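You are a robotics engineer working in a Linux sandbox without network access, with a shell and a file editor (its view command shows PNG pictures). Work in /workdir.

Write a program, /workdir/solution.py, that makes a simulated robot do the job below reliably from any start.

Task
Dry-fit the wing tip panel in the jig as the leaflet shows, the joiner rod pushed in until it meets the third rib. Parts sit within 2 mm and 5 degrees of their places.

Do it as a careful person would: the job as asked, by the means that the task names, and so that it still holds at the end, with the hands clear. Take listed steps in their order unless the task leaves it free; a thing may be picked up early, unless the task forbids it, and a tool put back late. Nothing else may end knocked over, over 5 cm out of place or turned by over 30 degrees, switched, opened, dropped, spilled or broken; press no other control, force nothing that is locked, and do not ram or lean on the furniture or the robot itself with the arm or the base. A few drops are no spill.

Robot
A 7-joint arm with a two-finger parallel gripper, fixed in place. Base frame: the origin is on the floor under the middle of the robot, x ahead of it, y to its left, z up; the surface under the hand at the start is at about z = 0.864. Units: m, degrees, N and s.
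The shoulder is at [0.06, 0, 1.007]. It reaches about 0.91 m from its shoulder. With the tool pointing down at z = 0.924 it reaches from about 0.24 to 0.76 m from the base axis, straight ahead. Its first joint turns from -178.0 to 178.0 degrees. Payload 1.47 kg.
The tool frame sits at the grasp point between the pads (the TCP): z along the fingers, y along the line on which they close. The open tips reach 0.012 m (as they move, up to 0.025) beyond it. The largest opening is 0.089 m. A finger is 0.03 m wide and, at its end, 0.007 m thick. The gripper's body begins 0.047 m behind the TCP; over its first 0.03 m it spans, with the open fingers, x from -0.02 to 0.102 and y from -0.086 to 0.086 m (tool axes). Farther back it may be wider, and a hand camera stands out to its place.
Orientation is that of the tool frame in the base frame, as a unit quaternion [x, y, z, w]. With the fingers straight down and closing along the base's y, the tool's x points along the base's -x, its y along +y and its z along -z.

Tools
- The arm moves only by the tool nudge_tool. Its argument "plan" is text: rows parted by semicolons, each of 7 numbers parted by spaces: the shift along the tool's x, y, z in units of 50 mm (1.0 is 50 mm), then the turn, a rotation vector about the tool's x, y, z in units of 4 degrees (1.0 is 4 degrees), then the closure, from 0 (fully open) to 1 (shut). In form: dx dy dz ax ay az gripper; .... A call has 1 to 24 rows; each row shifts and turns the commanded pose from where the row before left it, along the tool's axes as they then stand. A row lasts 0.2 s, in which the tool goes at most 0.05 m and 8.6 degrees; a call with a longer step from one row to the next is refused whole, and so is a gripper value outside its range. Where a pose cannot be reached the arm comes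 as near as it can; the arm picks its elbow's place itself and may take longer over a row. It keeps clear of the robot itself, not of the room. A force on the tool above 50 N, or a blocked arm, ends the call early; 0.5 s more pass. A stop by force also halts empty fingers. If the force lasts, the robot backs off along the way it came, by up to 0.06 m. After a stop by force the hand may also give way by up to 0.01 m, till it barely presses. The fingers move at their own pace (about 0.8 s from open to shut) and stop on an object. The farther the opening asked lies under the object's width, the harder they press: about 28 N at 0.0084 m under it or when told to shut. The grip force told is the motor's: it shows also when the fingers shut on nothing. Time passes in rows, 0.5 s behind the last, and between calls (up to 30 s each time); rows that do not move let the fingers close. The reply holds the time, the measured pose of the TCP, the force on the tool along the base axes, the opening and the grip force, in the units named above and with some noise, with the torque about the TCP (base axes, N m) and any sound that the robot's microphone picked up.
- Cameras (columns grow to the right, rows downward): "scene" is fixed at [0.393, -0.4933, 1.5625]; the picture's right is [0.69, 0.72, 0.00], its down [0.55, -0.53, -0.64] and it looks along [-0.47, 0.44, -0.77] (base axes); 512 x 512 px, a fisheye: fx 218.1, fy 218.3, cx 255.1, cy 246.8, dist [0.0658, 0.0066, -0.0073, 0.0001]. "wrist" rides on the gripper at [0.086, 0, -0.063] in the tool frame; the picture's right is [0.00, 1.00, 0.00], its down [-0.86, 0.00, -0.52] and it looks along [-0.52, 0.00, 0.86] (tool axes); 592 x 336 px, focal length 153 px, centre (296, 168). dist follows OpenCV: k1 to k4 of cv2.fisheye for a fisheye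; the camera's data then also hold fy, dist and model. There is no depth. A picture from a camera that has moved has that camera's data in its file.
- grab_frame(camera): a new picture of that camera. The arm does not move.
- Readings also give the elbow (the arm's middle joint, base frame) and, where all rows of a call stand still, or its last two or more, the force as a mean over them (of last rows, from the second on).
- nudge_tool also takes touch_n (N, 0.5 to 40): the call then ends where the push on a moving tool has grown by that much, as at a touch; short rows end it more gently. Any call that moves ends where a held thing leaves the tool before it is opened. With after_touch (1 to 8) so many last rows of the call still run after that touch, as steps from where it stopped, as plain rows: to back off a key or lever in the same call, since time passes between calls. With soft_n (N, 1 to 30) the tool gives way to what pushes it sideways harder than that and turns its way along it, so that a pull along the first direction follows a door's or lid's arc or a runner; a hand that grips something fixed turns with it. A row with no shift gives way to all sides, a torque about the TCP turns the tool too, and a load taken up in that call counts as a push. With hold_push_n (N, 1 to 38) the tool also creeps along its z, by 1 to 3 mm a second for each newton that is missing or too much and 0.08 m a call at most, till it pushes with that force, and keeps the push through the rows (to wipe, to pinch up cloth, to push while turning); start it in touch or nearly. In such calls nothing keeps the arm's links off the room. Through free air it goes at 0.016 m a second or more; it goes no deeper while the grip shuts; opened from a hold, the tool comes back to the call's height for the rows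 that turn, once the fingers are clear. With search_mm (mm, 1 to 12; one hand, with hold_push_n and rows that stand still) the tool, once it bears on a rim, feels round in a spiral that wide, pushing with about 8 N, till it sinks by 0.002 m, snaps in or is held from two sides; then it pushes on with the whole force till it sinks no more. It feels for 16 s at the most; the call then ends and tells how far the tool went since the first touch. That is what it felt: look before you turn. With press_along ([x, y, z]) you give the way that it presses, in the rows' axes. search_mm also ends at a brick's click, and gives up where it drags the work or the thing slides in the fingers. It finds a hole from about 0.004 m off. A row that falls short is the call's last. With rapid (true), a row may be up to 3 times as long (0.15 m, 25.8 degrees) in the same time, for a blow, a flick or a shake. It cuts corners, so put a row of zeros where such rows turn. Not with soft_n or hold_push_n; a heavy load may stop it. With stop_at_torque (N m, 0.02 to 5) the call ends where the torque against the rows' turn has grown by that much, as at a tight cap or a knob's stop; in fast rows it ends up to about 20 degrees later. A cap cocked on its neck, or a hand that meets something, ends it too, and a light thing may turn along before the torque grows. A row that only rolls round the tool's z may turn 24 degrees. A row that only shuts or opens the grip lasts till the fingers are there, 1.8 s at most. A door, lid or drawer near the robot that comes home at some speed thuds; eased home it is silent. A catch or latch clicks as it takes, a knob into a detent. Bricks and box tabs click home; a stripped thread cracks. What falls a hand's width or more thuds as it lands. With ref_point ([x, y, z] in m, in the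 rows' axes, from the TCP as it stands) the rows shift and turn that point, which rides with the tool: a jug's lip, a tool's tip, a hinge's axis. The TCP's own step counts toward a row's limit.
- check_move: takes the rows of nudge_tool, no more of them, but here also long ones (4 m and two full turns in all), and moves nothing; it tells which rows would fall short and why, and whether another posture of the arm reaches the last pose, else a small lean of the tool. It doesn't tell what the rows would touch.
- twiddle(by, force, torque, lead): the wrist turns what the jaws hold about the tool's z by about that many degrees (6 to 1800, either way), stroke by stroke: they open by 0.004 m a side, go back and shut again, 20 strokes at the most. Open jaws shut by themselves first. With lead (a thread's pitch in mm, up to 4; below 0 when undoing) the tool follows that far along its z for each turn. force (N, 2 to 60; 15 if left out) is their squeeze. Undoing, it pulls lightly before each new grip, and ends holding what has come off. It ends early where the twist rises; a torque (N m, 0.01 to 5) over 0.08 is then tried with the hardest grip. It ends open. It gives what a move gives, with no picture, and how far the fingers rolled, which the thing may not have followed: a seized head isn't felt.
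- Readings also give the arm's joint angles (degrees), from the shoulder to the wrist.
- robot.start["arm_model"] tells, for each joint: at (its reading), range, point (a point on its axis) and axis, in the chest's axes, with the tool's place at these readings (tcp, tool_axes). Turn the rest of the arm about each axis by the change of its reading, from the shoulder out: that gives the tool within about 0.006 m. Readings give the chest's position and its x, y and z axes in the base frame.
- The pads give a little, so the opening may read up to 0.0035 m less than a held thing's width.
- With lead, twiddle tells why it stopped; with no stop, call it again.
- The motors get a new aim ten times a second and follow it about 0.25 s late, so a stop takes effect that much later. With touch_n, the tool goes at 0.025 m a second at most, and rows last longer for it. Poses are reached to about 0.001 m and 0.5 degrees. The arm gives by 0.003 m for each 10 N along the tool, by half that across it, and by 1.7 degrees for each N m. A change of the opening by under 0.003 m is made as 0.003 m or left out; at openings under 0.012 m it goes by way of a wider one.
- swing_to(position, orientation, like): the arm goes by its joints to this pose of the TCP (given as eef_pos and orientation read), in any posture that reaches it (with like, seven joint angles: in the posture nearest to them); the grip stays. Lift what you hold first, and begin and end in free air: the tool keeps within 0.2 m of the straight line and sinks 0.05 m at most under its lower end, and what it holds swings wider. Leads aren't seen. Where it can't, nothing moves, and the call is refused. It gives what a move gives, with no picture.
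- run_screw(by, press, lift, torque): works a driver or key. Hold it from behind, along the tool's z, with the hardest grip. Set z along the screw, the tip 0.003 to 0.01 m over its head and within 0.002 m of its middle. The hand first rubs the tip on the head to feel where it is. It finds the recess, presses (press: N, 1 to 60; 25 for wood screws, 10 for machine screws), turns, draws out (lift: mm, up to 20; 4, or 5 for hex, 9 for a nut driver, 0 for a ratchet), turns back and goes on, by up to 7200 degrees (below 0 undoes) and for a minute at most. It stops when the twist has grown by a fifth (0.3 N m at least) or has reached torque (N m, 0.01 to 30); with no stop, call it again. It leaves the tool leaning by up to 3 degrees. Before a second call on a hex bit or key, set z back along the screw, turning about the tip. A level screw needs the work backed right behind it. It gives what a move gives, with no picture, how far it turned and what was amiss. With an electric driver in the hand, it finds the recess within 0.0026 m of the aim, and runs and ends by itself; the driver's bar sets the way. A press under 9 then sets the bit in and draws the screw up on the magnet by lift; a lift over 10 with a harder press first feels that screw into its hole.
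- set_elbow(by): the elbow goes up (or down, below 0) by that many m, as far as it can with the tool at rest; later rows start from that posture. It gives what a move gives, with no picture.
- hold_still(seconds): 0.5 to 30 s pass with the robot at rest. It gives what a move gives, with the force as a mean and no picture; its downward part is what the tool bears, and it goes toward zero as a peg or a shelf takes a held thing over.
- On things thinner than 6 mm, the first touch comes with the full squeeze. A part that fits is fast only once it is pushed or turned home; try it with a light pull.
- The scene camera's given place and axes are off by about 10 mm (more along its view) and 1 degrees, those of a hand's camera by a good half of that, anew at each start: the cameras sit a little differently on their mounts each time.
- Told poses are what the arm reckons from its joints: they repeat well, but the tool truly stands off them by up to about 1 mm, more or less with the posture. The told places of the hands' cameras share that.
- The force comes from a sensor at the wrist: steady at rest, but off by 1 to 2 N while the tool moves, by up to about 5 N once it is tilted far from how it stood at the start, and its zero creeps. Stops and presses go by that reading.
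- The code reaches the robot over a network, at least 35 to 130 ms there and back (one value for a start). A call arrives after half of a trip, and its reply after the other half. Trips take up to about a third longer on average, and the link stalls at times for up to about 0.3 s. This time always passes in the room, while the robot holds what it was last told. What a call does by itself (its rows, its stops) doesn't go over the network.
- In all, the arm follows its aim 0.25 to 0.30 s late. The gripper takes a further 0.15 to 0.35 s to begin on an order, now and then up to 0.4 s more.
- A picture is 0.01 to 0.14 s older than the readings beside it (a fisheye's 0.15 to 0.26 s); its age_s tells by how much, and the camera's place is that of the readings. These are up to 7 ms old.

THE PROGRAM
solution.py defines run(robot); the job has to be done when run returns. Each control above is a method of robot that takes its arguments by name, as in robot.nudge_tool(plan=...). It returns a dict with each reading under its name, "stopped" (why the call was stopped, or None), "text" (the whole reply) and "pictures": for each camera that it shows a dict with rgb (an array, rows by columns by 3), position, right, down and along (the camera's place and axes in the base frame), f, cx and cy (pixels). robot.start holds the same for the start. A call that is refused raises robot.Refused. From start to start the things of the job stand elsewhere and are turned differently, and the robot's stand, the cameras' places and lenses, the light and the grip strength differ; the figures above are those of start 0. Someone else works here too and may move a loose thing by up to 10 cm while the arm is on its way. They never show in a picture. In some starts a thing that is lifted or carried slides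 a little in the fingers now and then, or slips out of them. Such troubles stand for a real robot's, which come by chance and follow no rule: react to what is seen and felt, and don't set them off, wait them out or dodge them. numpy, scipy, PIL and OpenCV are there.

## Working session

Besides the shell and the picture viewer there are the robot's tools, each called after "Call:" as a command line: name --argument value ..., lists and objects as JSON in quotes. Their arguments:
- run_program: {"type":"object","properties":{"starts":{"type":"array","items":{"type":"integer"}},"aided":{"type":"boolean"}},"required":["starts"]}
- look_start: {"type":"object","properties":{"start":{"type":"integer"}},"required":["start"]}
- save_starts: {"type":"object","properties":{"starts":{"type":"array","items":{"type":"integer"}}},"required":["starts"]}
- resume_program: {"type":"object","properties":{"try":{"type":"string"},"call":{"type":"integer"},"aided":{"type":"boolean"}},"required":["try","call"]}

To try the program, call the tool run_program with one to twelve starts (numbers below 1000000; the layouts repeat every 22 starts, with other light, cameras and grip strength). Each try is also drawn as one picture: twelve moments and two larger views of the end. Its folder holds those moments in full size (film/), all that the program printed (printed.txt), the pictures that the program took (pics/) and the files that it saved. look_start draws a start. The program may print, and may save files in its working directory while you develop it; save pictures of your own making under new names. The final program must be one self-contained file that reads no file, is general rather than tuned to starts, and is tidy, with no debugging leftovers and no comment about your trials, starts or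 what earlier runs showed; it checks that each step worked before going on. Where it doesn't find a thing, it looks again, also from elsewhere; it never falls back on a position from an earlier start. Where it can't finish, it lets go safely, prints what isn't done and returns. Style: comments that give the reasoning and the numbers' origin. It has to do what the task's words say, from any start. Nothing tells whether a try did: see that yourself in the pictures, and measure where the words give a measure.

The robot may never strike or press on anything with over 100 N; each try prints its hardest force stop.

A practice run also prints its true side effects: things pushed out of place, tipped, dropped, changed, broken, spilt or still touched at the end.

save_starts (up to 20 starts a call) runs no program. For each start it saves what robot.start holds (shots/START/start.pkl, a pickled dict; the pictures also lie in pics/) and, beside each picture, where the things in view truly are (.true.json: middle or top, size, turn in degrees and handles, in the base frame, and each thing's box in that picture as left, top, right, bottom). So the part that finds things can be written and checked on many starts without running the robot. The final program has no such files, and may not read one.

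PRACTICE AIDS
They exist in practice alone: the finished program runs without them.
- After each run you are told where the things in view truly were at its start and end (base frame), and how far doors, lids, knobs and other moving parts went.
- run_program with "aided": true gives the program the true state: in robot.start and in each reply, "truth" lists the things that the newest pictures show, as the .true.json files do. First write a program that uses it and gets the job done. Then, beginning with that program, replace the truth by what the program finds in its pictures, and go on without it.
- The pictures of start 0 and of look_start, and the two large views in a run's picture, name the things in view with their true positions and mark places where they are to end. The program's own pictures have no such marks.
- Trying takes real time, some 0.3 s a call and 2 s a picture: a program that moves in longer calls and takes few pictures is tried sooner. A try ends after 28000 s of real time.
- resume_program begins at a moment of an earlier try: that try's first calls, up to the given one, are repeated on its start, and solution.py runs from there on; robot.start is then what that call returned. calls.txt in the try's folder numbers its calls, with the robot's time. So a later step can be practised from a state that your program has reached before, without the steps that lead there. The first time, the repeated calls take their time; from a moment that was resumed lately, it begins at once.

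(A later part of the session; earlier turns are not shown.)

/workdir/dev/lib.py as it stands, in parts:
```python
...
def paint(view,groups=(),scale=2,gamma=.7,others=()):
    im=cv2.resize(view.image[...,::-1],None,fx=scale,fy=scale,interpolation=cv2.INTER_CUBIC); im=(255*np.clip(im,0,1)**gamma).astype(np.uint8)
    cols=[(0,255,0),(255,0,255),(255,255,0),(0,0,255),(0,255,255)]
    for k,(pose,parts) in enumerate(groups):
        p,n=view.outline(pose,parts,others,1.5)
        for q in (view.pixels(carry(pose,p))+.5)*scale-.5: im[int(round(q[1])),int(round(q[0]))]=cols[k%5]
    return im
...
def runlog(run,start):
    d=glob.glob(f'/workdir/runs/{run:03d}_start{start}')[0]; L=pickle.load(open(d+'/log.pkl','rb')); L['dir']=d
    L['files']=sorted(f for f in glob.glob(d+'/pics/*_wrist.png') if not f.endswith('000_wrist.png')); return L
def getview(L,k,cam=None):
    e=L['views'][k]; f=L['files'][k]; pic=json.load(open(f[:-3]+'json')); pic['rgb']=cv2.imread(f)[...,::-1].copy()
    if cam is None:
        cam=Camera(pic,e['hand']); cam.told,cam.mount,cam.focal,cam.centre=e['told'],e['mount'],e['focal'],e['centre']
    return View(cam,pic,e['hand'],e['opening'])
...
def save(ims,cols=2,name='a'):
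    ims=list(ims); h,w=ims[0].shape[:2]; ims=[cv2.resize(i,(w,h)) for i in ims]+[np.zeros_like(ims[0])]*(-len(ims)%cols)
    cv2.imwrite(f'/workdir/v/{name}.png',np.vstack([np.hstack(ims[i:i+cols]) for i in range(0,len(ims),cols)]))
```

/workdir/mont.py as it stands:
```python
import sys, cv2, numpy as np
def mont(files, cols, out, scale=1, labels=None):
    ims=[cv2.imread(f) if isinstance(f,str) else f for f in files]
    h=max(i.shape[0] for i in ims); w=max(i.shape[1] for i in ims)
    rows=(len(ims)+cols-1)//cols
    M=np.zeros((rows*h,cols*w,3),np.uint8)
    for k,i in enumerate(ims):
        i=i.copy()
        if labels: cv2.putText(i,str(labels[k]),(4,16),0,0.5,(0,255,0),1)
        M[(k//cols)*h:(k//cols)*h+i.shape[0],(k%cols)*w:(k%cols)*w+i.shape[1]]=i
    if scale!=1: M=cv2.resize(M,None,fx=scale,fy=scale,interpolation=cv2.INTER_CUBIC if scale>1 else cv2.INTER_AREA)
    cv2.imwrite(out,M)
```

```bash
cd /workdir && cat src/50_job.py src/55_recover.py
```

```text
# ---------------------------------------------------------------- the job

class Job:
    def __init__(self, robot):
        self.arm = Arm(robot)
        self.first_view = View(self.arm.camera, robot.start["pictures"]["wrist"], self.arm.pose, self.arm.opening)
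        self.jig = None
        self.bench = BENCH_Z
        self.white = None                # the plan's colour in this camera
        self.stands = {}                 # the stands' poses as last seen, by name
        self.waiting = list(PARTS)       # parts that are still on their stands
        self.fitted = []                 # bodies in the jig's frame

    def jig_candidates(self):
        """White patches of the plan's size, from where the arm starts and then from all round."""
        arm, view = self.arm, self.first_view
        for turn in (0, 0, 50, -100, 150, -200):
            if view is None:
                arm.swing(frame(*SHOULDER, BENCH_Z + 300, bearing(self.first_view.hand) + turn) @ frame(400))
                view = arm.look()
            plane = Map(view, [*SHOULDER, BENCH_Z + BOARD], 900)
            for contrast, pose in plane.patches(paper_white(plane.rgb), 330, 190, count=2):
                if contrast > 0.35 and norm(pose[:2, 3] - SHOULDER) < 750:
                    yield pose
            view = None

    def find_jig(self):
        arm = self.arm
        for rough in self.jig_candidates():
            arm.swing(frame(*rough[:2, 3], rough[2, 3] + 200, bearing(rough)) @ frame(-50))
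            view = arm.look()
            plane = Map(view, rough[:3, 3], 330)
            rough = plane.patches(paper_white(plane.rgb), 330, 190)[0][1]
            # The blocks on the plan tell the root end from the tip.
            seen = max((self.spot_jig(view, rough @ frame(yaw=yaw), 3) for yaw in (0, 180)), key=lambda f: f.support)
            if seen.support > 0.55:
                return view, seen.pose
        raise Trouble("the jig is nowhere to be seen")

    def spot_jig(self, view, rough, turn):
        """Till it is measured, the camera may stand up to 15 mm off its told place, so the search is wide."""
        pose, _ = comb([view], rough, alone(JIG), (24, 24, 15, 0, 0, turn), (2, 2, 3, 1, 1, 1.5))
        return fit([view], pose, alone(JIG), (5, 5, 5, 1, 1, 1), reaches=(3, 2, 1.5, 1.25))

    def survey(self):
        """Finds the jig, feels its height and measures the camera on it."""
        arm = self.arm
        view, rough = self.find_jig()
        views, seen = [view], [rough]
        rough = level(rough, BENCH_Z + BOARD)
        arm.set_opening(0)
        # Turning the hand shows where the camera stands, and moving it along the jig which way it faces.
        for x, y, z, yaw in ((0, -10, 70, 0), (-90, -20, 70, 90), (0, -10, 70, 180), (110, -20, 70, 90), (50, 0, 25, 90)):
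            arm.go(leaning(rough @ frame(x, y, z, yaw)))
            view = arm.look()
            found = self.spot_jig(view, seen[-1], 1)
            print('   jig', six(inv(seen[-1]) @ found.pose), found.support)  #D
            if found.support > 0.5:
                views.append(view)
                seen.append(found.pose)
        if len(views) < 5:
            raise Trouble("the jig was lost from sight")
        if not arm.touch(rough @ frame(50, 0, -12, 90), 1.5):
            raise Trouble("the fingertips did not meet the plan")
        height = arm.pose[2, 3] + tip_height(arm.opening)
        self.jig = level(calibrate(arm.camera, views, seen, height))
        print('   survey', six(self.jig), untwist(inv(arm.camera.told) @ arm.camera.mount))  #D
        self.bench = height - BOARD
        self.white = np.median(Map(views[0], self.jig[:3, 3], 60).rgb, axis=(0, 1))
        arm.rise(height + 60)
        arm.square_up()

    # ------------------------------------------------------------ finding the parts

    def load(self, stand):
        """A stand with the parts that are still on it."""
        bodies = [Body(part.shape, part.stored) for part in self.waiting if part.stand is stand]
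        return bodies + (alone(stand.shape) if stand.shape else [])

    def spot(self, view, stand):
        """The poses at which a view seems to show that stand, the best first."""
        plane = Map(view, [*view.eye[:2, 3], self.bench + stand.height], 350)
        likeness = (stand_blue if stand.shape else balsa_pale)(plane.rgb / self.white)
        known = [(self.jig, (330, 190))] + [(self.stands[other.name], other.extent) for other in STANDS
                                            if other is not stand and other.name in self.stands]
        for pose, extent in known:
            likeness *= np.any(np.abs(carry(inv(pose), plane.points)[..., :2]) > np.divide(extent, 2), axis=-1)
        found = []
        for contrast, patch in plane.patches(likeness, *stand.patch):
            for yaw in stand.yaws if contrast > 0.12 else ():
                rough = level(patch, self.bench) @ frame(yaw=yaw)
                pose, _ = comb([view], rough, self.load(stand), (36, 30, 0, 0, 0, 12), 2)
                found.append(fit([view], pose, self.load(stand), (4, 4, 0.3, 0.1, 0.1, 3), reaches=(3, 2, 1.5, 1.25)))
        return [seen.pose for seen in sorted(found, key=lambda seen: -seen.support) if seen.support > 0.68]

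    def sightings(self, stand):
        """Where a stand may be: where it was seen last, then whatever shows from places round the jig."""
        arm = self.arm
        spots = [self.jig @ frame(x, y) for x, y in
                 ((0, -190), (270, -90), (-270, -130), (-330, -20), (-150, -220), (150, -220), (250, 40), (-430, -130))]
        if stand.name in self.stands:
            yield self.stands[stand.name]
            spots.insert(0, self.stands.pop(stand.name))
        for spot in spots:
            arm.set_opening(FULL_OPENING)
            arm.travel(leaning(frame(*spot[:2, 3], self.bench + 170, bearing(spot)) @ frame(-50)), self.bench + CLEAR)
            yield from self.spot(arm.look(), stand)[:2]

    def grip_on(self, part, pose):
        """The hand's pose on a part. The rod is taken by its nearer end. The tip block may lie any way
        round and far off; it is then taken low, with the camera outward, to be set down again nearer."""
        if part is JOINER_ROD:
            return leaning(max((pose @ frame(yaw=yaw) @ part.grip for yaw in (0, 180)), key=spare_reach))
        grip = pose @ part.grip
        if part is BLOCK and (spare_reach(grip) < 12 or abs(wrist_turn(grip)) > 150):
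            grip = min((pose @ frame(0, -10, 14, yaw) for yaw in (90, -90)), key=lambda grip: abs(wrist_turn(grip)))
        return leaning(grip)

    def which_way(self, rough):
        """Seen along its length the block looks much the same from either end, so it is looked at from the side."""
        arm = self.arm
        arm.set_opening(0)
        sides = (rough @ frame(0, 0, CLEAR, yaw) for yaw in (0, 180))
        arm.travel(leaning(min(sides, key=lambda hand: abs(wrist_turn(hand)))), self.bench + CLEAR)
        view, block = arm.look(), alone(TIP_BLOCK)
        ways = (comb([view], rough @ turn, block, (9, 12, 0, 0, 0, 4), 1.5)[0] for turn in (frame(), frame(0, -7, 0, 180)))
        return max((fit([view], way, block, (3, 3, 1, 0.2, 0.2, 2)) for way in ways), key=lambda seen: seen.support)

    def visit(self, part):
        """Brings the hand over a part's place on its stand. Gives the view from there and the stand's pose in it."""
        arm, load = self.arm, self.load(part.stand)
        for rough in self.sightings(part.stand):
            if part is BLOCK:
                seen = self.which_way(rough)
                print('   flips', seen.support)  #D
                if seen.support < 0.55:
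                    continue
                rough = level(seen.pose, rough[2, 3])
            arm.set_opening(part.width + part.play)
            arm.travel(leaning(above(self.grip_on(part, rough @ part.stored), 45)), self.bench + CLEAR)
            view = arm.look()
            # The search spans more than the 28 mm from slot to slot, by which the holder is easily mistaken.
            pose, _ = comb([view], rough, load, (36, 8, 0, 0, 0, 3), 1)
            stand = fit([view], pose, load, (3, 3, 1, 0.2, 0.2, 1))
            print(part.name, 'stand', six(inv(rough) @ stand.pose), stand.support)  #D
            if stand.support > 0.6:
                self.stands[part.stand.name] = level(stand.pose, rough[2, 3])
                return view, stand.pose
        raise Trouble(f"the {part.stand.name} is nowhere to be seen")

    def in_place(self, views, part, stand):
        """A part as it lies in its place on a stand. It has little play there, except along its length."""
        core = core_of(part.shape)
        body = [Body(part.shape, inv(core))]
        others = placed(stand, [body for body in self.load(part.stand) if body.pose is not part.stored])
        pose, _ = comb(views, stand @ part.stored @ core, body, (10, 1, 0, 0, 0, 0), 0.5, others)
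        seen = fit(views, pose, body, (1, 1, 0.3, 0.2, 0.3, 0.5), others)
        print('   part', six(inv(stand @ part.stored @ core) @ seen.pose), seen.support)  #D
        return Fit(level(seen.pose @ inv(core)), seen.support)

    def sort_ribs(self):
        """The ribs in the order of their stations: the two bored ones, which are dark, come first."""
        view, holder = self.visit(HELD_RIBS[1])
        # Green over red on a rib's back is 0.7 for the dark plywood and 0.8 for balsa, in light or shade.
        back = np.linspace([0, 30, 19], [0, 60, 10.2], 20)
        colours = [np.median(sample(view.image, view.pixels(carry(holder @ rib.stored, back))[None])[0], axis=0) / self.white
                   for rib in HELD_RIBS]
        order = np.argsort([green / red for red, green, _ in colours])
        return [HELD_RIBS[slot] for slot in (*sorted(order[:2]), *sorted(order[2:]))]

    # ------------------------------------------------------------ taking and letting go

    def close_on(self, grip, opening):
        """Comes down to a grip with the fingers that far apart, and shuts them unless something is in the way."""
        arm = self.arm
        arm.set_opening(opening)
        arm.travel(leaning(above(grip, 28)), self.bench + CLEAR)
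        if not arm.feel(grip, 3) or arm.pose[2, 3] < grip[2, 3] + 2:
            arm.grip(0)
        print('   grip', arm.opening, arm.force, six(inv(grip) @ arm.pose))  #D

    def lift(self, part, held):
        arm = self.arm
        arm.hold(part, held)
        arm.go(leaning(above(arm.aim, 25)), 8)
        arm.rise(self.bench + CLEAR)

    def take(self, part, pose):
        """Takes a part that lies at that pose and lifts it clear. Tells whether the fingers got it."""
        arm = self.arm
        grip = self.grip_on(part, pose)
        if part is JOINER_ROD and (inv(pose) @ grip)[0, 3] > 0:
            pose = pose @ frame(yaw=180)
        self.close_on(grip, part.width + part.play)
        if not arm.fits(part.width):
            self.release(part.width + part.play)
            return False
        # The jaws centre the part and square it; its place along and between them stays as it lay.
        hold = inv(pose) @ arm.pose
        square = frame(yaw=90 * round(angles(hold)[0] / 90))
        hold = inv(square) @ hold
        self.waiting = [other for other in self.waiting if other is not part]
        self.lift(part, inv(square @ frame(hold[0, 3], 0, hold[2, 3], pitch=angles(hold)[1])))
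        return True

    def pick(self, part):
        """Fetches a part from its stand. If it is not seen there, or the fingers miss it, it is searched for."""
        for attempt in range(4):
            try:
                view, stand = self.visit(part)
            except Trouble:
                if part is BLOCK:
                    raise
                # The stand may not have been recognised because the part is gone from it.
                self.waiting = [other for other in self.waiting if other is not part]
                view, stand = self.visit(part)
            seen = self.in_place([view], part, stand)
            if self.take(part, seen.pose if seen.support > 0.4 and attempt % 2 == 0 else self.recover(part, seen.pose)):
                return
        raise Trouble(f"the fingers did not get hold of the {part.name}")

    def release(self, opening):
        self.arm.hold(None)
        self.arm.grip(opening)
        self.withdraw()

    def withdraw(self):
        arm = self.arm
        arm.follow(arm.way_to(above(arm.aim, 25), 10))
        arm.square_up()
        arm.rise(self.bench + CLEAR)

    # ------------------------------------------------------------ bringing back what has strayed

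    def surroundings(self):
        """All that is known to stand on the bench."""
        bodies = placed(self.jig, alone(JIG + BUILDING_BOARD) + self.fitted)
        for stand in STANDS:
            if stand.name in self.stands:
                bodies += placed(self.stands[stand.name], self.load(stand))
        return bodies

    def look_over(self, line):
        """Three views that step across a line toward the jig. They keep away from the shelves beyond the tip end
        of the bench, and from the leaflet's ledge."""
        arm, views = self.arm, []
        arm.set_opening(0)
        for aside in np.copysign([0, 40, 80], (inv(line) @ self.jig)[1, 3]):
            spot = self.jig @ frame(*np.clip(carry(inv(self.jig) @ line, [0, aside, 0])[:2], (-480, -280), (390, 60)))
            arm.travel(leaning(frame(*spot[:2, 3], self.bench + 85, bearing(spot)) @ frame(-40)), self.bench + CLEAR)
            views.append(arm.look())
        return views

    def search(self, part, pose):
        """Finds a part that was last at that pose. A faint find counts only when it comes up again in views
        from right over it."""
        core, stand = core_of(part.shape), part.stand
        line = level(pose @ core)
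        lines = [line] + [line @ frame(*move) for move in ((0, 0, 0, 180), (0, 90), (0, -90), (0, 0, 0, 90), (0, 0, 0, -90))]
        lines.insert(1, self.stands[stand.name] @ part.stored @ core)
        for _ in range(10):
            line = lines.pop(0)
            views = self.look_over(line)
            if stand.shape:
                # What has dropped on the stand may have shifted it.
                rough, _ = comb(views, self.stands[stand.name], self.load(stand), (8, 8, 0, 0, 0, 4), 1, most=120)
                seen = fit(views, rough, self.load(stand), (2, 2, 0.5, 0.1, 0.1, 1))
                print('   stand', six(inv(self.stands[stand.name]) @ seen.pose), seen.support)  #D
                if seen.support > 0.55:
                    self.stands[stand.name] = level(seen.pose, self.bench)
                    seen = self.in_place(views, part, seen.pose)
                    if seen.support > 0.6:
                        return seen.pose
            known = self.surroundings()
            for view in views:
                view.overlook(known)
            over_jig = np.all(np.abs((inv(self.jig) @ line)[:2, 3]) < (165, 80))
            near, finds = level(line, self.bench + BOARD * over_jig), []
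            for first in range(3):
                finds.append(seek(views[first:] + views[:first], near, part.shape, known))
                found, score = max(finds, key=lambda find: find[1])
                print('   seek', six(inv(self.jig) @ finds[-1][0] @ core), finds[-1][1], np.sort([find[1] for find in DEBUG])[::-1])  #D
                if score > 0.48:
                    return found
            if score > 0.27:
                if norm(untwist(inv(line) @ level(found @ core))[[1, 5]]) < 2.5:
                    return found
                lines.insert(0, level(found @ core))
            if not lines:
                break
        raise Trouble(f"the {part.name} is nowhere to be seen")

    def hindrance(self, hand, opening):
        """How many points of the fingers' undersides would meet something on the way down to that pose."""
        profile = [(0, 0), (2.8, 0), (5.6, 0), (8.4, 0), (11.2, 7), (14, 7), (16.8, 20)]
        feet = carry(hand, [(x, side * (opening / 2 + y), z + 1.2) for x in np.linspace(-16.5, 16.5, 12)
                            for side in (1, -1) for y, z in profile])
        met = np.zeros(len(feet), bool)
        for body in self.surroundings():
            for prism in body.shape:
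                met |= prism.blocks(carry(inv(body.pose), feet), np.tile(body.pose[2, :3], (len(feet), 1)))
        return met.sum()

    def grab(self, part, pose, line):
        """Shuts the fingers across a part that lies along that line, where they find most room.
        Gives the hand's pose on the part as it was seen; the jaws make that true by centring it. None is a miss."""
        points, grips = carry(inv(line) @ pose, points_on(part.shape)), []
        reach = size_of(part.shape)[0] / 2 - 8
        for play, x in product((11, 6), sorted(np.arange(-reach, reach + 1, 5), key=abs)):
            section = points[np.abs(points[:, 0] - x) < 15]
            low, high = section.min(axis=0), section.max(axis=0)
            z = max(low[2] - 0.7, high[2] - 14, self.bench + 0.7 - line[2, 3])
            hand = min((line @ frame(x, (low[1] + high[1]) / 2, z, yaw) for yaw in (0, 180)), key=lambda hand: abs(wrist_turn(hand)))
            grips.append((leaning(hand), high[1] - low[1] + play))
        grip, opening = min(grips, key=lambda grip: self.hindrance(*grip))
        print('   grab', six(inv(line) @ grip), opening, self.hindrance(grip, opening))  #D
        self.close_on(grip, opening)
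        if self.arm.closure < 1 or self.arm.fits(0):
            self.release(opening)
            return None
        return above(grip, self.arm.pose[2, 3] - grip[2, 3])

    def set_down(self, goal, held, moves=(), slant=0):
        """Brings the frame that the hand holds down to the goal, from that far in front of it, and lets go."""
        arm = self.arm
        arm.travel(goal @ frame(0, -slant, 20) @ inv(held), self.bench + CLEAR)
        if slant:
            arm.feel(above(goal, 1) @ inv(held), 2, 3)
        self.seat(goal, held, moves, 3, beyond=5)
        self.release(arm.opening + 9)

    def stow(self):
        """Sets the held part down in its place on its stand, and gives that place. The tip block's is from then on
        the floor of the emptied rib holder, which is free and within easy reach."""
        arm, part = self.arm, self.arm.part
        if part is BLOCK:
            rests = (self.stands[RIBS.name] @ frame(0, -6, 7.7, yaw) for yaw in (90, -90))
            self.stands[BARE.name] = max(rests, key=lambda pose: (inv(self.jig) @ pose @ inv(arm.held))[0, 0])
        goal = self.stands[part.stand.name] @ part.stored
        if part.shape in (SPAR, TOP_SPAR, DOWEL, ROD):           # these are the same either way round
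            goal = min((goal, goal @ frame(yaw=180)), key=lambda goal: abs(wrist_turn(goal @ inv(arm.held))))
        core = core_of(part.shape)
        self.set_down(goal @ core, arm.held @ core, [1.5 * ACROSS, ROUND, 2.5 * ACROSS])
        self.waiting.append(part)
        return goal

    def scoop(self, part, line, side):
        """Takes a rib or the spar by its faces. It lies along that line, with its top over the board's front edge.
        With the hand leaning 35 degrees, the lower finger gets under the overhang and tips it up."""
        arm, (_, thickness, height) = self.arm, size_of(part.shape)
        x, y = (inv(self.jig) @ line)[:2, 3]
        foot = level(line, self.jig[2, 3]) @ frame(-x, height / 2)
        # The finger keeps 2 mm off the board, and the upper one starts 2 mm over the part.
        sine, cosine, lean = np.sin(np.radians(35)), np.cos(np.radians(35)), frame(roll=35)
        depth = min(11, (FRONT_EDGE - (y - height / 2) - 2) / sine)
        opening = (depth * cosine + thickness + 2.5) / sine
        facing = frame(yaw=90 - 90 * side)
        under = foot @ frame(0, -height) @ lean @ frame(0, opening / 2 + 1, -depth) @ facing
        arm.set_opening(opening)
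        arm.travel(under @ frame(z=30), self.bench + CLEAR)
        touched = arm.feel(under, 2)
        print('   under', depth, opening, touched, six(inv(under) @ arm.pose), arm.force)  #D
        arm.feel(foot @ lean @ frame(0, thickness / 2, height - depth) @ facing, 4, 2)
        arm.grip(0)
        print('   scoop', arm.opening, arm.force)  #D
        if arm.fits(part.width):
            arm.hold(part, frame(side * x, 0, depth - height / 2) @ inv(core_of(part.shape)))
        else:
            arm.grip(opening)
        arm.go(arm.aim @ frame(z=25), 8)
        arm.rise(self.bench + CLEAR)

    def stand_up(self, line, side):
        """Stands the tip block up from its side. The hand takes it leaning 18 degrees one way and ends leaning 40
        the other, which is past the 47 degrees at which the block tips onto its underside."""
        arm, (_, thickness, height), core = self.arm, size_of(TIP_BLOCK), core_of(TIP_BLOCK)
        # One fingertip meets the crown low down, and the other pad the far upper edge, 30 mm from it.
        grip = line @ frame(-20 * side, -height / 2, 6.5 - thickness / 2, roll=18) @ frame(0, 15)
        grip = min((grip, grip @ frame(yaw=180)), key=lambda hand: abs(wrist_turn(hand)))
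        self.close_on(grip, 40)
        if not 25 < arm.opening < 33:
            self.release(40)
            return
        hinge = inv(grip) @ line @ frame(0, height / 2, -thickness / 2)
        goal = self.stands[RIBS.name] @ frame(0, 8, 7.7, 180)
        arm.hold(BLOCK, inv(grip) @ line @ inv(core))
        arm.go(above(arm.aim, 12), 8)
        arm.go(above(goal, 12) @ frame(roll=-58) @ inv(hinge))
        arm.feel(above(goal, -6) @ frame(roll=-58) @ inv(hinge), 2, 3)
        print('   hinge', six(inv(goal) @ arm.pose @ hinge))  #D
        arm.hold(None)
        arm.grip(38)
        arm.follow(arm.way_to(arm.aim @ frame(z=30), 3))
        self.withdraw()

    def bring_back(self, part, pose):
        """The next move that brings a strayed part nearer to its place. Tells about where it lies then.
        One that is on its side is first laid on a bed where it can be turned up: the tip block on the rib holder's
        floor, the others over the board's front edge."""
        arm, core, (_, thickness, height) = self.arm, core_of(part.shape), size_of(part.shape)
        yaw, pitch, roll = angles(pose @ core)
        upright = frame(*(pose @ core)[:3, 3], yaw, pitch)
        # The line runs along the part, in the sense that has a fallen part's top on its right.
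        side = 1 if roll > 0 else -1
        line = upright @ frame(yaw=90 - 90 * side)
        if part is BLOCK:
            bed, within = self.stands[RIBS.name] @ frame(0, -6, 7.7 + thickness / 2, 180), (30, 8, 4, 10)
        else:
            # A rib's weight acts 10 mm from its underside and the spar's 9; some 3 mm more stay on the board.
            y = FRONT_EDGE + height / 2 - (12 if part.shape is RIB else 6.5)
            bed, within = self.jig @ frame(25 * side, y, thickness / 2), (30, 2.5, 2.5, 2.5)
        print('   off the bed', six(inv(bed) @ line), roll)  #D
        if abs(roll) > 75 and np.all(np.abs(untwist(inv(bed) @ line)[[0, 1, 2, 5]]) < within):
            if part is BLOCK:
                self.stand_up(level(line), side)
            else:
                self.scoop(part, level(line), side)
            return self.stow() if arm.part else pose
        grip = self.grab(part, pose, level(line))
        if grip is None:
            return pose
        if part is not BLOCK and arm.fits(part.width):
            self.lift(part, inv(grip) @ upright @ inv(core))
            return self.stow()
        self.lift(part, inv(grip) @ pose)
        if part is not BLOCK:
            # The fingers have to come down between two stations.
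            x = (inv(self.jig) @ bed @ inv(line) @ grip)[0, 3]
            bed = bed @ frame(50 * round(x / 50) - x)
        self.set_down(bed, inv(grip) @ line, slant=8)
        return bed @ inv(line) @ pose

    def recover(self, part, pose):
        """Brings a part that has dropped or been moved back onto its stand. Gives its pose there."""
        core, length = core_of(part.shape), size_of(part.shape)[0]
        for _ in range(8):
            self.waiting = [other for other in self.waiting if other is not part]
            pose = self.search(part, pose)
            if part is BLOCK:
                self.stands[BARE.name] = level(pose)
            ends = carry(inv(self.stands[part.stand.name] @ part.stored @ core) @ pose @ core, np.outer((1, -1), (length / 2, 0, 0)))
            if pose[2, 2] > 0.97 and np.all(np.abs(ends) < (length / 2 + 11, 2.5, 2.5)):
                self.waiting.append(part)
                return level(pose)
            try:
                pose = self.bring_back(part, pose)
            except Dropped as drop:
                pose = drop.pose
        raise Trouble(f"the {part.name} could not be brought back")
```

```bash
cd /workdir && cat src/60_fit.py src/70_run.py src/90_debug.py exp/e8.py exp/e5.py go.sh; cat dev/lib.py
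```

```text
    # ------------------------------------------------------------ setting parts into the jig

    def present(self, place, height):
        """Holds the part over its place and measures how it lies in the hand. Gives the view from there and the jig
        as that view has it: the arm's small errors change with its posture, and cancel within one picture."""
        arm, shape = self.arm, self.arm.part.shape
        arm.travel(leaning(above(self.jig @ place, height) @ inv(arm.held)), self.bench + CLEAR)
        view = arm.look()
        seen = fit([view], view.hand, [Body(shape, arm.held)], (1, 0.4, 0.4, 0.3, 0.4, 0.3))
        arm.held = inv(view.hand) @ seen.pose @ arm.held
        others = [Body(shape, view.hand @ arm.held), *placed(self.jig, self.fitted)]
        jig = fit([view], self.jig, alone(JIG), (1, 1, 0.5, 0.1, 0.1, 0.3), others).pose
        print('   in hand', untwist(inv(view.hand) @ seen.pose), seen.support, arm.opening, 'jig', untwist(inv(self.jig) @ jig))  #D
        return view, level(jig, self.jig[2, 3])

    def sweep(self, about, move):
        """Bears lightly on what is in the way and slides to and fro, so that an edge drops into its gap.
        Move is a shift and turn in the frame about; the slide ends where the gap's wall stops it."""
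        arm = self.arm
        start = above(arm.aim, -1)
        arm.follow([start])
        arm.follow([about @ twist(share * move) @ inv(about) @ start for share in (0.5, 1, 0.5, 0, -0.5, -1, -0.5, 0)], touch_n=4)
        print('      sweep', move, bool(arm.reply['stopped']), about[:3, :3].T @ arm.force)  #D

    def seat(self, goal, held, moves, within, probe=(0, 0, 0), tilt=frame(), beyond=2):
        """Lowers a frame that the hand holds to its goal. Where it stops short, it is swept by one of the moves
        after the other, till the probe point is within that height of its place. Gives the height that is left."""
        arm = self.arm
        for move in (*moves, None):
            arm.feel(goal @ level(inv(goal) @ arm.aim @ held, -beyond) @ tilt @ inv(held), 2, 3)
            height = carry(inv(goal) @ arm.pose @ held, probe)[2] - probe[2]
            print('    down', bool(arm.reply['stopped']), round(height, 1), untwist(inv(goal) @ arm.pose @ held), goal[:3, :3].T @ arm.force)  #D
            if height < within or move is None:
                return height
            self.sweep(goal, move)

    def press(self, point, moves):
        """Feels with the shut fingertips how far a part's top stands over that point of the jig. A part that stands
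        proud is rubbed to and fro, so that it slides off whatever it rides on. The hand leans, so only the
        tips' edge on the robot's side bears."""
        arm, spot = self.arm, self.jig @ frame(*point)
        hand = leaning(spot @ frame(0, 7, -tip_height(0), 180), spot @ frame(yaw=90), least=12)
        arm.set_opening(0)
        arm.travel(leaning(above(hand, 14)), self.bench + CLEAR)
        print('   press', point)  #D
        height = self.seat(spot, inv(hand) @ spot, moves, 1, beyond=4)
        self.withdraw()
        return height

    # Each put_ method brings the held part to its place and tells whether it went in far enough to be let go.

    def put_spar(self, place):
        arm = self.arm
        goal = self.present(place, 30)[1] @ place
        # The root post is taller than the stop at the tip, so the spar can be run up to it first.
        arm.go(goal @ frame(3, 0, 30) @ inv(arm.held))
        arm.feel(goal @ frame(3, 0, 17) @ inv(arm.held), 2)
        arm.feel(goal @ frame(-4, 0, 17) @ inv(arm.held), 1.5)
        print('    post', untwist(inv(goal) @ arm.pose @ arm.held))  #D
        arm.follow([goal @ frame((inv(goal) @ arm.pose @ arm.held)[0, 3] + 0.6, 0, 17) @ inv(arm.held)])
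        return self.seat(goal, arm.held, [2 * ALONG, 2 * ACROSS, 3 * ALONG, 3 * ACROSS], 3) < 5.5

    def put_edge(self, place):
        arm = self.arm
        # Front edge first: tilted like that it comes down behind the front guides with its tail still high.
        tilt = frame(0, -11.5, 2.2, roll=7) @ frame(0, 13)
        jig = self.present(place @ tilt, 12)[1]
        arm.go(above(jig @ place @ tilt, 10) @ inv(arm.held))
        height = self.seat(jig @ place @ level(tilt), arm.held, [2.5 * ALONG] * 2, 1, tilt=frame(roll=7))
        arm.feel(jig @ frame(0, -5) @ inv(jig) @ arm.aim, 4)
        print('    guides', untwist(inv(jig @ place @ level(tilt)) @ arm.pose @ arm.held), jig[:3, :3].T @ arm.force)  #D
        return height < 8

    def put_rib(self, place):
        arm, station = self.arm, place[0, 3]
        view, jig = self.present(place, 26)
        # Spar and trailing edge have some play, so the rib is aimed at slot and notch as they lie.
        others = [Body(RIB, view.hand @ arm.held), Body(JIG, jig), *placed(jig, self.fitted[2:])]
        spar, edge = (fit([view], jig @ body.pose, alone(body.shape), (0.6, 0.3, 0.2, 0.2, 0.05, 0.15), others)
                      for body in self.fitted[:2])
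        slot, notch = carry(inv(jig) @ spar.pose, [station, 0, 0]), carry(inv(jig) @ edge.pose, [station, -10, 0])
        print('   slot', slot - [station, SPAR_Y, 0], spar.support, 'notch', notch - [station, 62.3, 0], edge.support)  #D
        goal = jig @ frame(*slot[:2], 0, -np.degrees(np.arctan2(*(notch - slot)[:2])))
        held = arm.held @ frame(0, SPAR_Y - RIB_Y)
        # The tail is kept up till the slot is on the spar: dragged to and fro it would tip the trailing edge over.
        raised = frame(roll=2.5)
        arm.go(above(goal, 24) @ raised @ inv(held))
        if self.seat(goal, held, [2 * ACROSS, 2 * ALONG, 3 * ACROSS, 3 * ALONG], 5.5, tilt=raised) >= 5.5:
            return False
        self.seat(goal, held, [1.5 * ROUND, 2.5 * ROUND], 5, probe=(0, 97, 0))
        return True

    def put_block(self, place):
        arm = self.arm
        goal = self.present(frame(2) @ place, 34)[1] @ place @ frame(0, SPAR_Y - RIB_Y)
        held = arm.held @ frame(0, SPAR_Y - RIB_Y)
        # It passes the last rib's crown at a distance, and closes up to it over the spar.
        arm.go(goal @ frame(2, 0, 34) @ inv(held))
        arm.feel(goal @ frame(2, 0, 23) @ inv(held), 2)
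        arm.feel(goal @ frame(0, 0, 21) @ inv(held), 2)
        # One finger comes down on that rib, which leaves the block to slide the rest of the way.
        rest = 27 - inv(held)[2, 3]
        height = self.seat(goal, held, [2 * ACROSS, 1.5 * ALONG, 3 * ACROSS, 1.5 * ROUND, 2.5 * ALONG], rest + 1.2)
        arm.follow([above(arm.aim, 1)])
        return height < 14

    def put_stick(self, place):
        arm = self.arm
        goal = self.present(place, 22)[1] @ place
        arm.go(above(goal, 14) @ inv(arm.held))
        return self.seat(goal, arm.held, [2 * ACROSS, 2.5 * ALONG, ROUND, 3 * ACROSS], 2) < 4

    def thread(self, tip, face, lever):
        """Feeds the rod's tip through the bore in the rib with that face, pecking round its rim if need be.
        For that the rod swivels about a point that far behind the face. Tells whether it got through."""
        arm = self.arm
        line = arm.aim @ tip @ frame(face - (inv(self.jig) @ arm.aim @ tip)[0, 3])
        for peck in range(30):
            y, z = 0.45 * np.sqrt(peck) * np.array([np.cos(2.4 * peck), np.sin(2.4 * peck)])      # a sunflower's spiral
            aside = line @ frame(-lever) @ frame(yaw=np.degrees(y / lever), pitch=-np.degrees(z / lever)) @ frame(lever)
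            arm.follow(arm.way_to(aside @ frame(-3) @ inv(tip), 5))
            arm.feel(aside @ frame(7) @ inv(tip), 1.5)
            print('    peck', round(y, 1), round(z, 1), six(inv(self.jig) @ arm.pose @ tip) - [face, 0, 0, 0, 0, 0], self.jig[:3, :3].T @ arm.force)  #D
            if (inv(self.jig) @ arm.pose @ tip)[0, 3] > face + 4:
                self.ease()
                return True
        return False

    def ease(self):
        """The ribs are loose, and a rod that is fed too high lifts them. So it is let down onto the bore's floor."""
        self.arm.feel(above(self.arm.aim, -3), 1, 1)
        print('    eased', bool(self.arm.reply['stopped']), six(inv(self.jig) @ self.arm.pose), self.jig[:3, :3].T @ self.arm.force)  #D

    def shift_along(self, distance):
        """The aim, moved along the jig toward the tip."""
        return self.jig @ frame(distance) @ inv(self.jig) @ self.arm.aim

    def put_rod(self, place):
        """Feeds the rod through the two bored ribs, as far as the hand can go beside the root post."""
        arm, jig = self.arm, self.jig
        # The rod is round, so the hand can lean about it to reach the far end of the jig.
        high = jig @ frame(-136, BORE[0], 25)
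        tip = inv(leaning(high @ inv(arm.held @ frame(65)), high @ frame(yaw=90))) @ high
        arm.travel(high @ inv(tip), self.bench + CLEAR)
        # The camera cannot tell how high the tip is in the hand; a touch on the plan can.
        touched = arm.touch(above(high, -28) @ inv(tip), 1.2, 2)
        error = (inv(jig) @ arm.pose @ tip)[2, 3] - 5
        print('    plan', touched, error, jig[:3, :3].T @ arm.force)  #D
        if touched and error < 9:
            tip = tip @ frame(z=-error)
            arm.go(jig @ frame(-136, *BORE) @ inv(tip), 5)
            if self.thread(tip, STATIONS[0] - 1.5, 128):
                arm.feel(arm.aim @ tip @ frame(40) @ inv(tip), 3)
                self.ease()
                if self.thread(tip, STATIONS[1] - 1.5, 50):
                    arm.feel(self.shift_along(-180 - (inv(jig) @ arm.pose)[0, 3]), 3)
                    print('    fed', six(inv(jig) @ arm.pose @ tip), jig[:3, :3].T @ arm.force)  #D
                    return True
        arm.follow(arm.way_to(self.shift_along(-136 - (inv(jig) @ arm.pose @ tip)[0, 3]), 3))
        return False

    def push_rod(self, place):
        """Pushes the rod home with the side of the shut fingers. Gives how far its end stands out beyond its place."""
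        arm, end = self.arm, self.jig @ place @ frame(-65)
        pusher = leaning(end @ frame(-52, 4, -6), end @ frame(-52, 0, 0, 90))
        arm.grip(0)
        arm.travel(pusher, self.bench + CLEAR)
        for force in (3, 6):
            arm.touch(end @ frame(42) @ inv(end) @ pusher, force, 5)
            # With the rod against the third rib, the finger's middle reads 14.1 mm from the place of the rod's end.
            proud = -(inv(end) @ arm.pose)[0, 3] - 14.1
            print('    pushed', proud, self.jig[:3, :3].T @ arm.force)  #D
            if proud < 1.2:
                break
        arm.go(self.shift_along(-12), 10)
        self.withdraw()
        return proud

    # ------------------------------------------------------------ the steps

    def fetch(self, part):
        """If the tip block could not be taken by its crown where it lay, it is set down and taken afresh."""
        self.pick(part)
        if part is BLOCK and norm(untwist(self.arm.held @ BLOCK.grip)) > 4:
            self.stow()
            self.pick(part)

    def insert(self, step):
        """Puts the held part in and lets go. A part that does not go in gets a second try, and is then
        taken back for a fresh grip: let go too high it would fall over."""
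        for _ in range(2):
            if step.put(self, step.place):
                self.release(step.part.width + step.part.play)
                return True
            print('    GAVE UP')  #D
            self.withdraw()
        self.stow()
        return False

    def standing_out(self, step):
        """By how much the part is felt to stand out of its place, at each of its marks. Pressing drives it home."""
        heights = [self.press(*mark) for mark in step.marks] or [self.push_rod(step.place)]
        print('   heights', np.round(heights, 1))  #D
        return np.array(heights)

    def install(self, step):
        """Fetches a part, puts it in and feels whether it is home. One that is not is taken out and put in again."""
        part, place, proud = step.part, self.jig @ step.place, None
        for _ in range(6):
            try:
                if proud is None:
                    self.fetch(part)
                elif part is JOINER_ROD and min(proud) > 0:
                    break                # lifting it would pull the ribs out
                elif min(proud) < -3 or not self.take(part, above(place, np.mean(proud))):
                    self.recover(part, place)
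                    self.fetch(part)
                proud = self.standing_out(step) if self.insert(step) else None
            except Dropped as drop:
                print('DROPPED', drop)  #D
                self.withdraw()
                self.recover(part, drop.pose)
                proud = None
            if proud is not None and is_home(proud):
                self.fitted.append(Body(part.shape, step.place))
                return
        raise Trouble(f"the {part.name} does not go into its place")

    def let_go(self):
        """Ends safely: what the hand holds goes back onto its stand, or else is set down where it is."""
        arm = self.arm
        try:
            self.withdraw()
            if arm.part:
                self.stow()
        except (Trouble, arm.robot.Refused):
            if arm.part:
                arm.hold(None)
                arm.feel(above(arm.aim, self.bench - arm.aim[2, 3]), 2)
                self.release(arm.opening + 9)


def is_home(proud):
    """Seated parts read from 1.7 mm low to 0.3 mm high, and what rides on something reads 3 mm or more."""
    return -3 < min(proud) and max(proud) < 1.5


# A step of the leaflet: the part, its place in the jig, how it is put in, and the marks at which it is pressed.
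# A mark is a point on the part's top and the ways to rub it there.
Step = namedtuple("Step", "part place put marks")


def both_ends(y, z, *moves):
    return [((x, y, z), moves) for x in (-100, 100)]


def leaflet(job):
    """The steps in their order. Which rib goes where is told when their turn comes."""
    yield Step(MAIN_SPAR, frame(0, SPAR_Y), Job.put_spar, both_ends(-39.5, 17.4, 2 * ALONG))
    yield Step(EDGE, frame(0, 72.2), Job.put_edge, both_ends(75, 3.7, 2.5 * ACROSS, 2.5 * ALONG))
    for rib, x in zip(job.sort_ribs(), STATIONS):
        yield Step(rib, frame(x, RIB_Y), Job.put_rib, [((x, 45, 11.7), [1.5 * ALONG, 2.5 * ALONG]), ((x, -28, 26.9), [ACROSS])])
    yield Step(BLOCK, frame(137.3, RIB_Y), Job.put_block,
               [((145, -28, 26.9), [2 * ALONG, 2 * ROUND, 2 * ACROSS]), ((145, 45, 11.7), [1.5 * ALONG])])
    yield Step(NOSE, frame(-10.5, -74, 13.5), Job.put_stick, both_ends(-78, 15.6, 2 * ACROSS, 2 * ALONG))
    yield Step(CAP, frame(-10.5, SPAR_Y, 21), Job.put_stick, both_ends(-40, 26.6, 2 * ACROSS, 2 * ALONG))
    yield Step(JOINER_ROD, frame(STATIONS[2] - 1.5 - 65, *BORE), Job.put_rod, [])


def run(robot):
    job, done = Job(robot), []
    try:
        job.survey()
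        for step in leaflet(job):
            job.install(step)
            done.append(step)
        # Feeding the rod may have lifted the root end, so what lies there is pressed down once more.
        for step in done[1:4] + done[-3:-1]:
            if not is_home([job.press(*step.marks[0])]):
                raise Trouble(f"the {step.part.name} has come out of its place")
        print("The panel is dry-fitted, with the joiner rod against the third rib.")
    except (Trouble, robot.Refused) as trouble:
        left = [part.name for part in PARTS if not any(step.part is part for step in done)]
        print(f"Not done: {trouble}. Not fitted: {', '.join(left) or 'nothing'}.")
        try:
            job.let_go()
        except (Trouble, robot.Refused) as trouble:
            print(f"The hand could not be brought clear: {trouble}.")


# ---------------------------------------------------------------- debug
import pickle, os, time, traceback, builtins, random
np.set_printoptions(precision=2, suppress=True, linewidth=200)
LOG = dict(views=[], calls=[], searches=[])
def six(p): return np.r_[p[:3, 3], angles(p)]
_look = Arm.look
def look(self):
    got = {}; grab = self.robot.grab_frame
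    class R:
        def grab_frame(s, **k): got.update(grab(**k)); return got
    robot, self.robot = self.robot, R()
    try: v = _look(self)
    finally: self.robot = robot
    c = self.camera
    LOG['views'].append(dict(hand=v.hand, opening=self.opening, mount=c.mount, focal=c.focal, centre=c.centre, told=c.told, call=len(LOG['calls']), truth=got.get('truth'), t=got.get('t')))
    v.number = len(LOG['views']) - 1
    return v
Arm.look = look
_note = Arm.note
def note(self, reply):
    _note(self, reply)
    LOG['calls'].append({k: reply.get(k) for k in ('t', 'eef_pos', 'orientation', 'contact_force', 'torque', 'grip_width', 'grasp_force', 'joint angles', 'stopped', 'text', 'truth')})
Arm.note = note
def dump(): pickle.dump(LOG, open('log.pkl', 'wb'))
def state(job):
    return dict(jig=job.jig, bench=job.bench, white=job.white, stands=dict(job.stands), waiting=[p.name for p in job.waiting],
              fitted=[([p.name for p in PARTS if p.shape is b.shape][0], b.pose) for b in job.fitted], mount=job.arm.camera.mount, told=job.arm.camera.told,
              focal=job.arm.camera.focal, centre=job.arm.camera.centre, aim=job.arm.aim, closure=job.arm.closure, extra=getattr(job, 'extra', None))
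def keep(job, name):
    pickle.dump(state(job), open(f'state_{name}.pkl', 'wb')); print('KEEP', name, 't', job.arm.reply['t'])
def restore(robot, path):
    st = pickle.load(open('/workdir/runs/' + path, 'rb')); job = Job.__new__(Job); arm = job.arm = Arm.__new__(Arm)
    arm.robot = robot; arm.hold(None); arm.closure = st['closure']; arm.note(robot.start); arm.aim = st['aim']
    c = arm.camera = Camera.__new__(Camera); c.mount, c.told, c.focal, c.centre = st['mount'], st['told'], st['focal'], st['centre']
    job.jig, job.bench, job.white, job.stands, job.extra = st['jig'], st['bench'], st['white'], st['stands'], st['extra']
    job.waiting = [p for p in PARTS if p.name in st['waiting']]
    job.fitted = [Body([p.shape for p in PARTS if p.name == n][0], pose) for n, pose in st['fitted']]
    arm.square_up(); return job
def quiet():
    out = open('notes.txt', 'w')
    def say(*a): builtins.print(*[round(float(x), 2) if isinstance(x, (float, np.floating)) else x for x in a], file=out, flush=True)
    globals()['print'] = say
_sort = Job.sort_ribs
def sort_ribs(job):
    if not getattr(job, 'extra', None): job.extra = [p.name for p in _sort(job)]; print(job.extra)
    return [[p for p in PARTS if p.name == n][0] for n in job.extra]
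Job.sort_ribs = sort_ribs
_over = Job.look_over
def look_over(job, line):
    LOG['searches'].append(dict(state(job), line=line, first=len(LOG['views']))); print('  look over', six(inv(job.jig) @ line), 't', job.arm.reply['t'], 'search', len(LOG['searches']) - 1)
    return _over(job, line)
Job.look_over = look_over
NAMES = 'spar edge rib1 rib2 rib3 rib4 rib5 rib6 block nose cap rod'.split()
def drops(job):
    random.seed(int(job.white.sum() * 1e6))
    todo = list(DROP) if isinstance(DROP, (list, tuple)) else random.sample(NAMES, DROP); print('WILL DROP', todo)
    lift = job.lift
    def bad(part, held):
        name = NAMES[len(job.fitted)]
        if name not in todo: return lift(part, held)
        todo.remove(name); arm = job.arm; u = random.uniform; arm.hold(part, held)
        arm.go(leaning(above(arm.aim, 25)), 8)
        thin = part.width < 4
        arm.go(leaning(above(arm.aim, u(5, 25)) @ frame(u(-4, 4), u(-6, 6) if thin else u(-2, 2), 0, u(-4, 4), 0, u(-12, 12) * (thin or part is BLOCK))), 8)
        arm.hold(None); arm.grip(part.width + 14); arm.closure = 1; arm.part, arm.held, arm.width = part, held, part.width
        arm.rise(job.bench + CLEAR); arm.grip(0)
    job.lift = bad
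def run(robot):
    quiet()
    job = restore(robot, RESUME[0] + f'/state_{RESUME[1]}.pkl') if RESUME else Job(robot); arm = job.arm
    try:
        if not RESUME: job.survey(); keep(job, 'survey')
        LOG['jig'] = job.jig; done = []; drops(job) if 'drops' in globals() else 0
        for name, step in zip(NAMES, leaflet(job)):
            if len(done) >= len(job.fitted):
                job.install(step); keep(job, name)
            done.append(step)
            if name == globals().get('LAST'): break
        else: print('FINAL', np.round([job.press(*step.marks[0]) for step in done[1:4] + done[-3:-1]], 1))
    except Exception as e: print(traceback.format_exc()); builtins.print(repr(e))
    dump()
#!/bin/bash
# [X='python settings'] go.sh [run state]: build, for a fresh start or for a resume; prints the call number
cd /workdir
if [ -n "$1" ]; then echo "RESUME = ('$1', '$2')" > /tmp/r.py; t=$(grep "KEEP $2 " runs/$1/notes.txt | awk '{print $4}'); awk -v t=$t '$2==t {print; exit}' runs/$1/calls.txt; else echo "RESUME = None" > /tmp/r.py; fi
echo "DROP = []; $X" >> /tmp/r.py
./build.sh /tmp/r.py exp/e8.py exp/e5.py
# offline access to the program's parts
import sys, glob, pickle, json, time
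sys.path.insert(0,'/workdir')
from mont import mont
exec(compile(''.join(open(_f).read() for _f in sorted(glob.glob('/workdir/src/[1-7]*.py'))),'src','exec'))
np.set_printoptions(precision=2,suppress=True,linewidth=170)
def old(run,k,cam=None):
    d=pickle.load(open(glob.glob(f'/workdir/runs/{run}*/*_{k:02d}.pkl')[0],'rb'))
    T=np.eye(4); T[:3,:3]=d['R']; T[:3,3]=d['eef']*1000; hand=T@inv(TOOL)
    if cam is None: cam=Camera(d,hand)
    return View(cam,d,hand,d['w']*1000)
class FakeRobot:
    def __init__(s,n): s.start=pickle.load(open(f'/workdir/shots/{n}/start.pkl','rb'))
def paint(view,groups=(),scale=2,gamma=.7,others=()):
    im=cv2.resize(view.image[...,::-1],None,fx=scale,fy=scale,interpolation=cv2.INTER_CUBIC); im=(255*np.clip(im,0,1)**gamma).astype(np.uint8)
    cols=[(0,255,0),(255,0,255),(255,255,0),(0,0,255),(0,255,255)]
    for k,(pose,parts) in enumerate(groups):
        p,n=view.outline(pose,parts,others,1.5)
        for q in (view.pixels(carry(pose,p))+.5)*scale-.5: im[int(round(q[1])),int(round(q[0]))]=cols[k%5]
    return im
def six(p): return np.r_[p[:3,3],angles(p)]
def runlog(run,start):
    d=glob.glob(f'/workdir/runs/{run:03d}_start{start}')[0]; L=pickle.load(open(d+'/log.pkl','rb')); L['dir']=d
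    L['files']=sorted(f for f in glob.glob(d+'/pics/*_wrist.png') if not f.endswith('000_wrist.png')); return L
def getview(L,k,cam=None):
    e=L['views'][k]; f=L['files'][k]; pic=json.load(open(f[:-3]+'json')); pic['rgb']=cv2.imread(f)[...,::-1].copy()
    if cam is None:
        cam=Camera(pic,e['hand']); cam.told,cam.mount,cam.focal,cam.centre=e['told'],e['mount'],e['focal'],e['centre']
    return View(cam,pic,e['hand'],e['opening'])
def dimfit(items,par,build,prior=1.0,sigma=(1,1,1,.3,.3,.3),reaches=(2,1.5,1.25,1.25),others=()):
    """items: list of [view,pose]; build(par)->parts. Fits the dims and each view's pose."""
    keys=list(par); p0=np.array([par[k] for k in keys],float); x=p0.copy(); G=[it[1] for it in items]
    def E(x):
        out=[]
        for part in build(dict(zip(keys,x))): out.append(carry(part.pose,np.vstack([q.edges[:,:2] for q in part.shape])))
        return np.vstack(out)
    pr=np.array([prior.get(k,1.0) if isinstance(prior,dict) else prior for k in keys])
    for reach in reaches:
        parts=build(dict(zip(keys,x))); E0=E(x); dE=np.stack([(E(x+.01*e)-E0)/.01 for e in np.eye(len(x))],-1)
        n=len(x); N=n+6*len(items); H=np.zeros((N,N)); b=np.zeros(N); res=[]
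        for i,it in enumerate(items):
            v=it[0]; it[1]=fit([v],it[1],parts,sigma,others,reaches=(reach,)).pose; pose=it[1]
            P,nr=v.outline(pose,parts,others)
            d=E0[:,1]-E0[:,0]; t=np.clip(np.einsum('nej,ej->ne',P[:,None]-E0[None,:,0],d)/((d*d).sum(1)+1e-9),0,1)
            k=norm(E0[None,:,0]+t[...,None]*d-P[:,None],axis=2).argmin(1); t=t[np.arange(len(P)),k][:,None,None]
            px,J6=slopes(lambda s:v.pixels(carry(pose@twist(s),P)),6); J6=np.einsum('ni,nij->nj',nr,J6)
            Jd=np.einsum('nj,njk->nk',J6[:,:3],(1-t)*dE[k,0]+t*dE[k,1]); o,w=v.nearest_edges(px,nr,reach); res.append(o[w>.3])
            w=w/(1+(o/(reach/3))**2)/.4**2; J=np.c_[Jd,J6]; ix=np.r_[:n,n+6*i:n+6*i+6]
            H[np.ix_(ix,ix)]+=J.T@(w[:,None]*J); b[ix]+=J.T@(w*o)
            h=1/np.array(sigma)**2; H[ix[n:],ix[n:]]+=h; b[ix[n:]]-=h*untwist(inv(G[i])@pose)
        H[range(n),range(n)]+=1/pr**2; b[:n]-=(x-p0)/pr**2; s=np.linalg.solve(H,b); x+=s[:n]
        for i,it in enumerate(items): it[1]=it[1]@twist(s[n+6*i:n+6*i+6])
    print('mad',1.48*np.median(np.abs(np.concatenate(res))))
    r=dict(zip(keys,x)); print({k:round(float(v),2) for k,v in r.items()}); return r
def survey3():
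    V=[old('006',0)]; cam=V[0].camera; V+=[old('006',k,cam) for k in range(1,61)]
    J=frame(267,523,880,-45); seen=[fit([v],comb(v,J,alone(JIG),(9,9,6,0,0,0),(1.5,1.5,2,1,1,1))[0],alone(JIG),[5,5,5,1,1,1],reaches=(3,2,1.5,1.25)).pose for v in V[:30]]
    J=calibrate(cam,V[:30],seen,880.3); print(six(J),untwist(inv(cam.told)@cam.mount)); return V,J
def views3():
    m,J=pickle.load(open('/workdir/dev/cal3.pkl','rb')); V=[old('006',0)]; cam=V[0].camera; cam.mount=m
    return V+[old('006',k,cam) for k in range(1,61)],J
def crop(v,im,pose,w=130,h=70,scale=4):
    c=v.pixels(pose[:3,3][None])[0]; x=int(np.clip(c[0]-w/2,0,592-w))*scale; y=int(np.clip(c[1]-h/2,0,336-h))*scale; return im[y:y+h*scale,x:x+w*scale]
def truth(n):
    T={}
    for f in glob.glob(f'/workdir/shots/{n}/pics/*.true.json'):
        for t in json.load(open(f))['things']: T.setdefault(t['name'],t)
    return T
def handof(c):
    T=np.eye(4); T[:3,:3]=Rotation.from_quat(c['orientation']).as_matrix(); T[:3,3]=1000*np.array(c['eef_pos']); return T@inv(TOOL)
def after(L,t): return [k for k,e in enumerate(L['views']) if L['calls'][e['call']-1]['t']>t]
def save(ims,cols=2,name='a'):
    ims=list(ims); h,w=ims[0].shape[:2]; ims=[cv2.resize(i,(w,h)) for i in ims]+[np.zeros_like(ims[0])]*(-len(ims)%cols)
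    cv2.imwrite(f'/workdir/v/{name}.png',np.vstack([np.hstack(ims[i:i+cols]) for i in range(0,len(ims),cols)]))
```

```bash
cd /workdir && cat > /tmp/a.py <<'E'
exec(open('/workdir/dev/lib.py').read())
L=runlog(29,38)
S=L['searches']
ims=[]
for s in (0,1,2,3):
    k=S[s]['first']; v=getview(L,k); ims.append(paint(v,scale=2))
save(ims)
E
python3 /tmp/a.py; cat dev/track.py
```

```text
# track.py run start name [t0]: prints the true pose of things with that name, in the jig's frame, when it changes
exec(open('/workdir/dev/lib.py').read())
L=runlog(int(sys.argv[1]),int(sys.argv[2])); J=L['jig']; J0=frame(*J[:2,3],880.3,-45); last=None; t0=float(sys.argv[4]) if sys.argv[4:] else 0
for c in L['calls']:
    T=[t for t in c['truth'] if any(n in t['name'] for n in sys.argv[3].split(','))]
    t=[(t['name'][:6],tuple(carry(inv(J0),1000*np.array(t['centre'])).round(1).tolist()),t['yaw']+45,t['tilt']) for t in T]
    if t!=last and t and c['t']>t0: print(c['t'],six(inv(J)@handof(c)).round(1),c['grip_width'],*t)
    last=t
```

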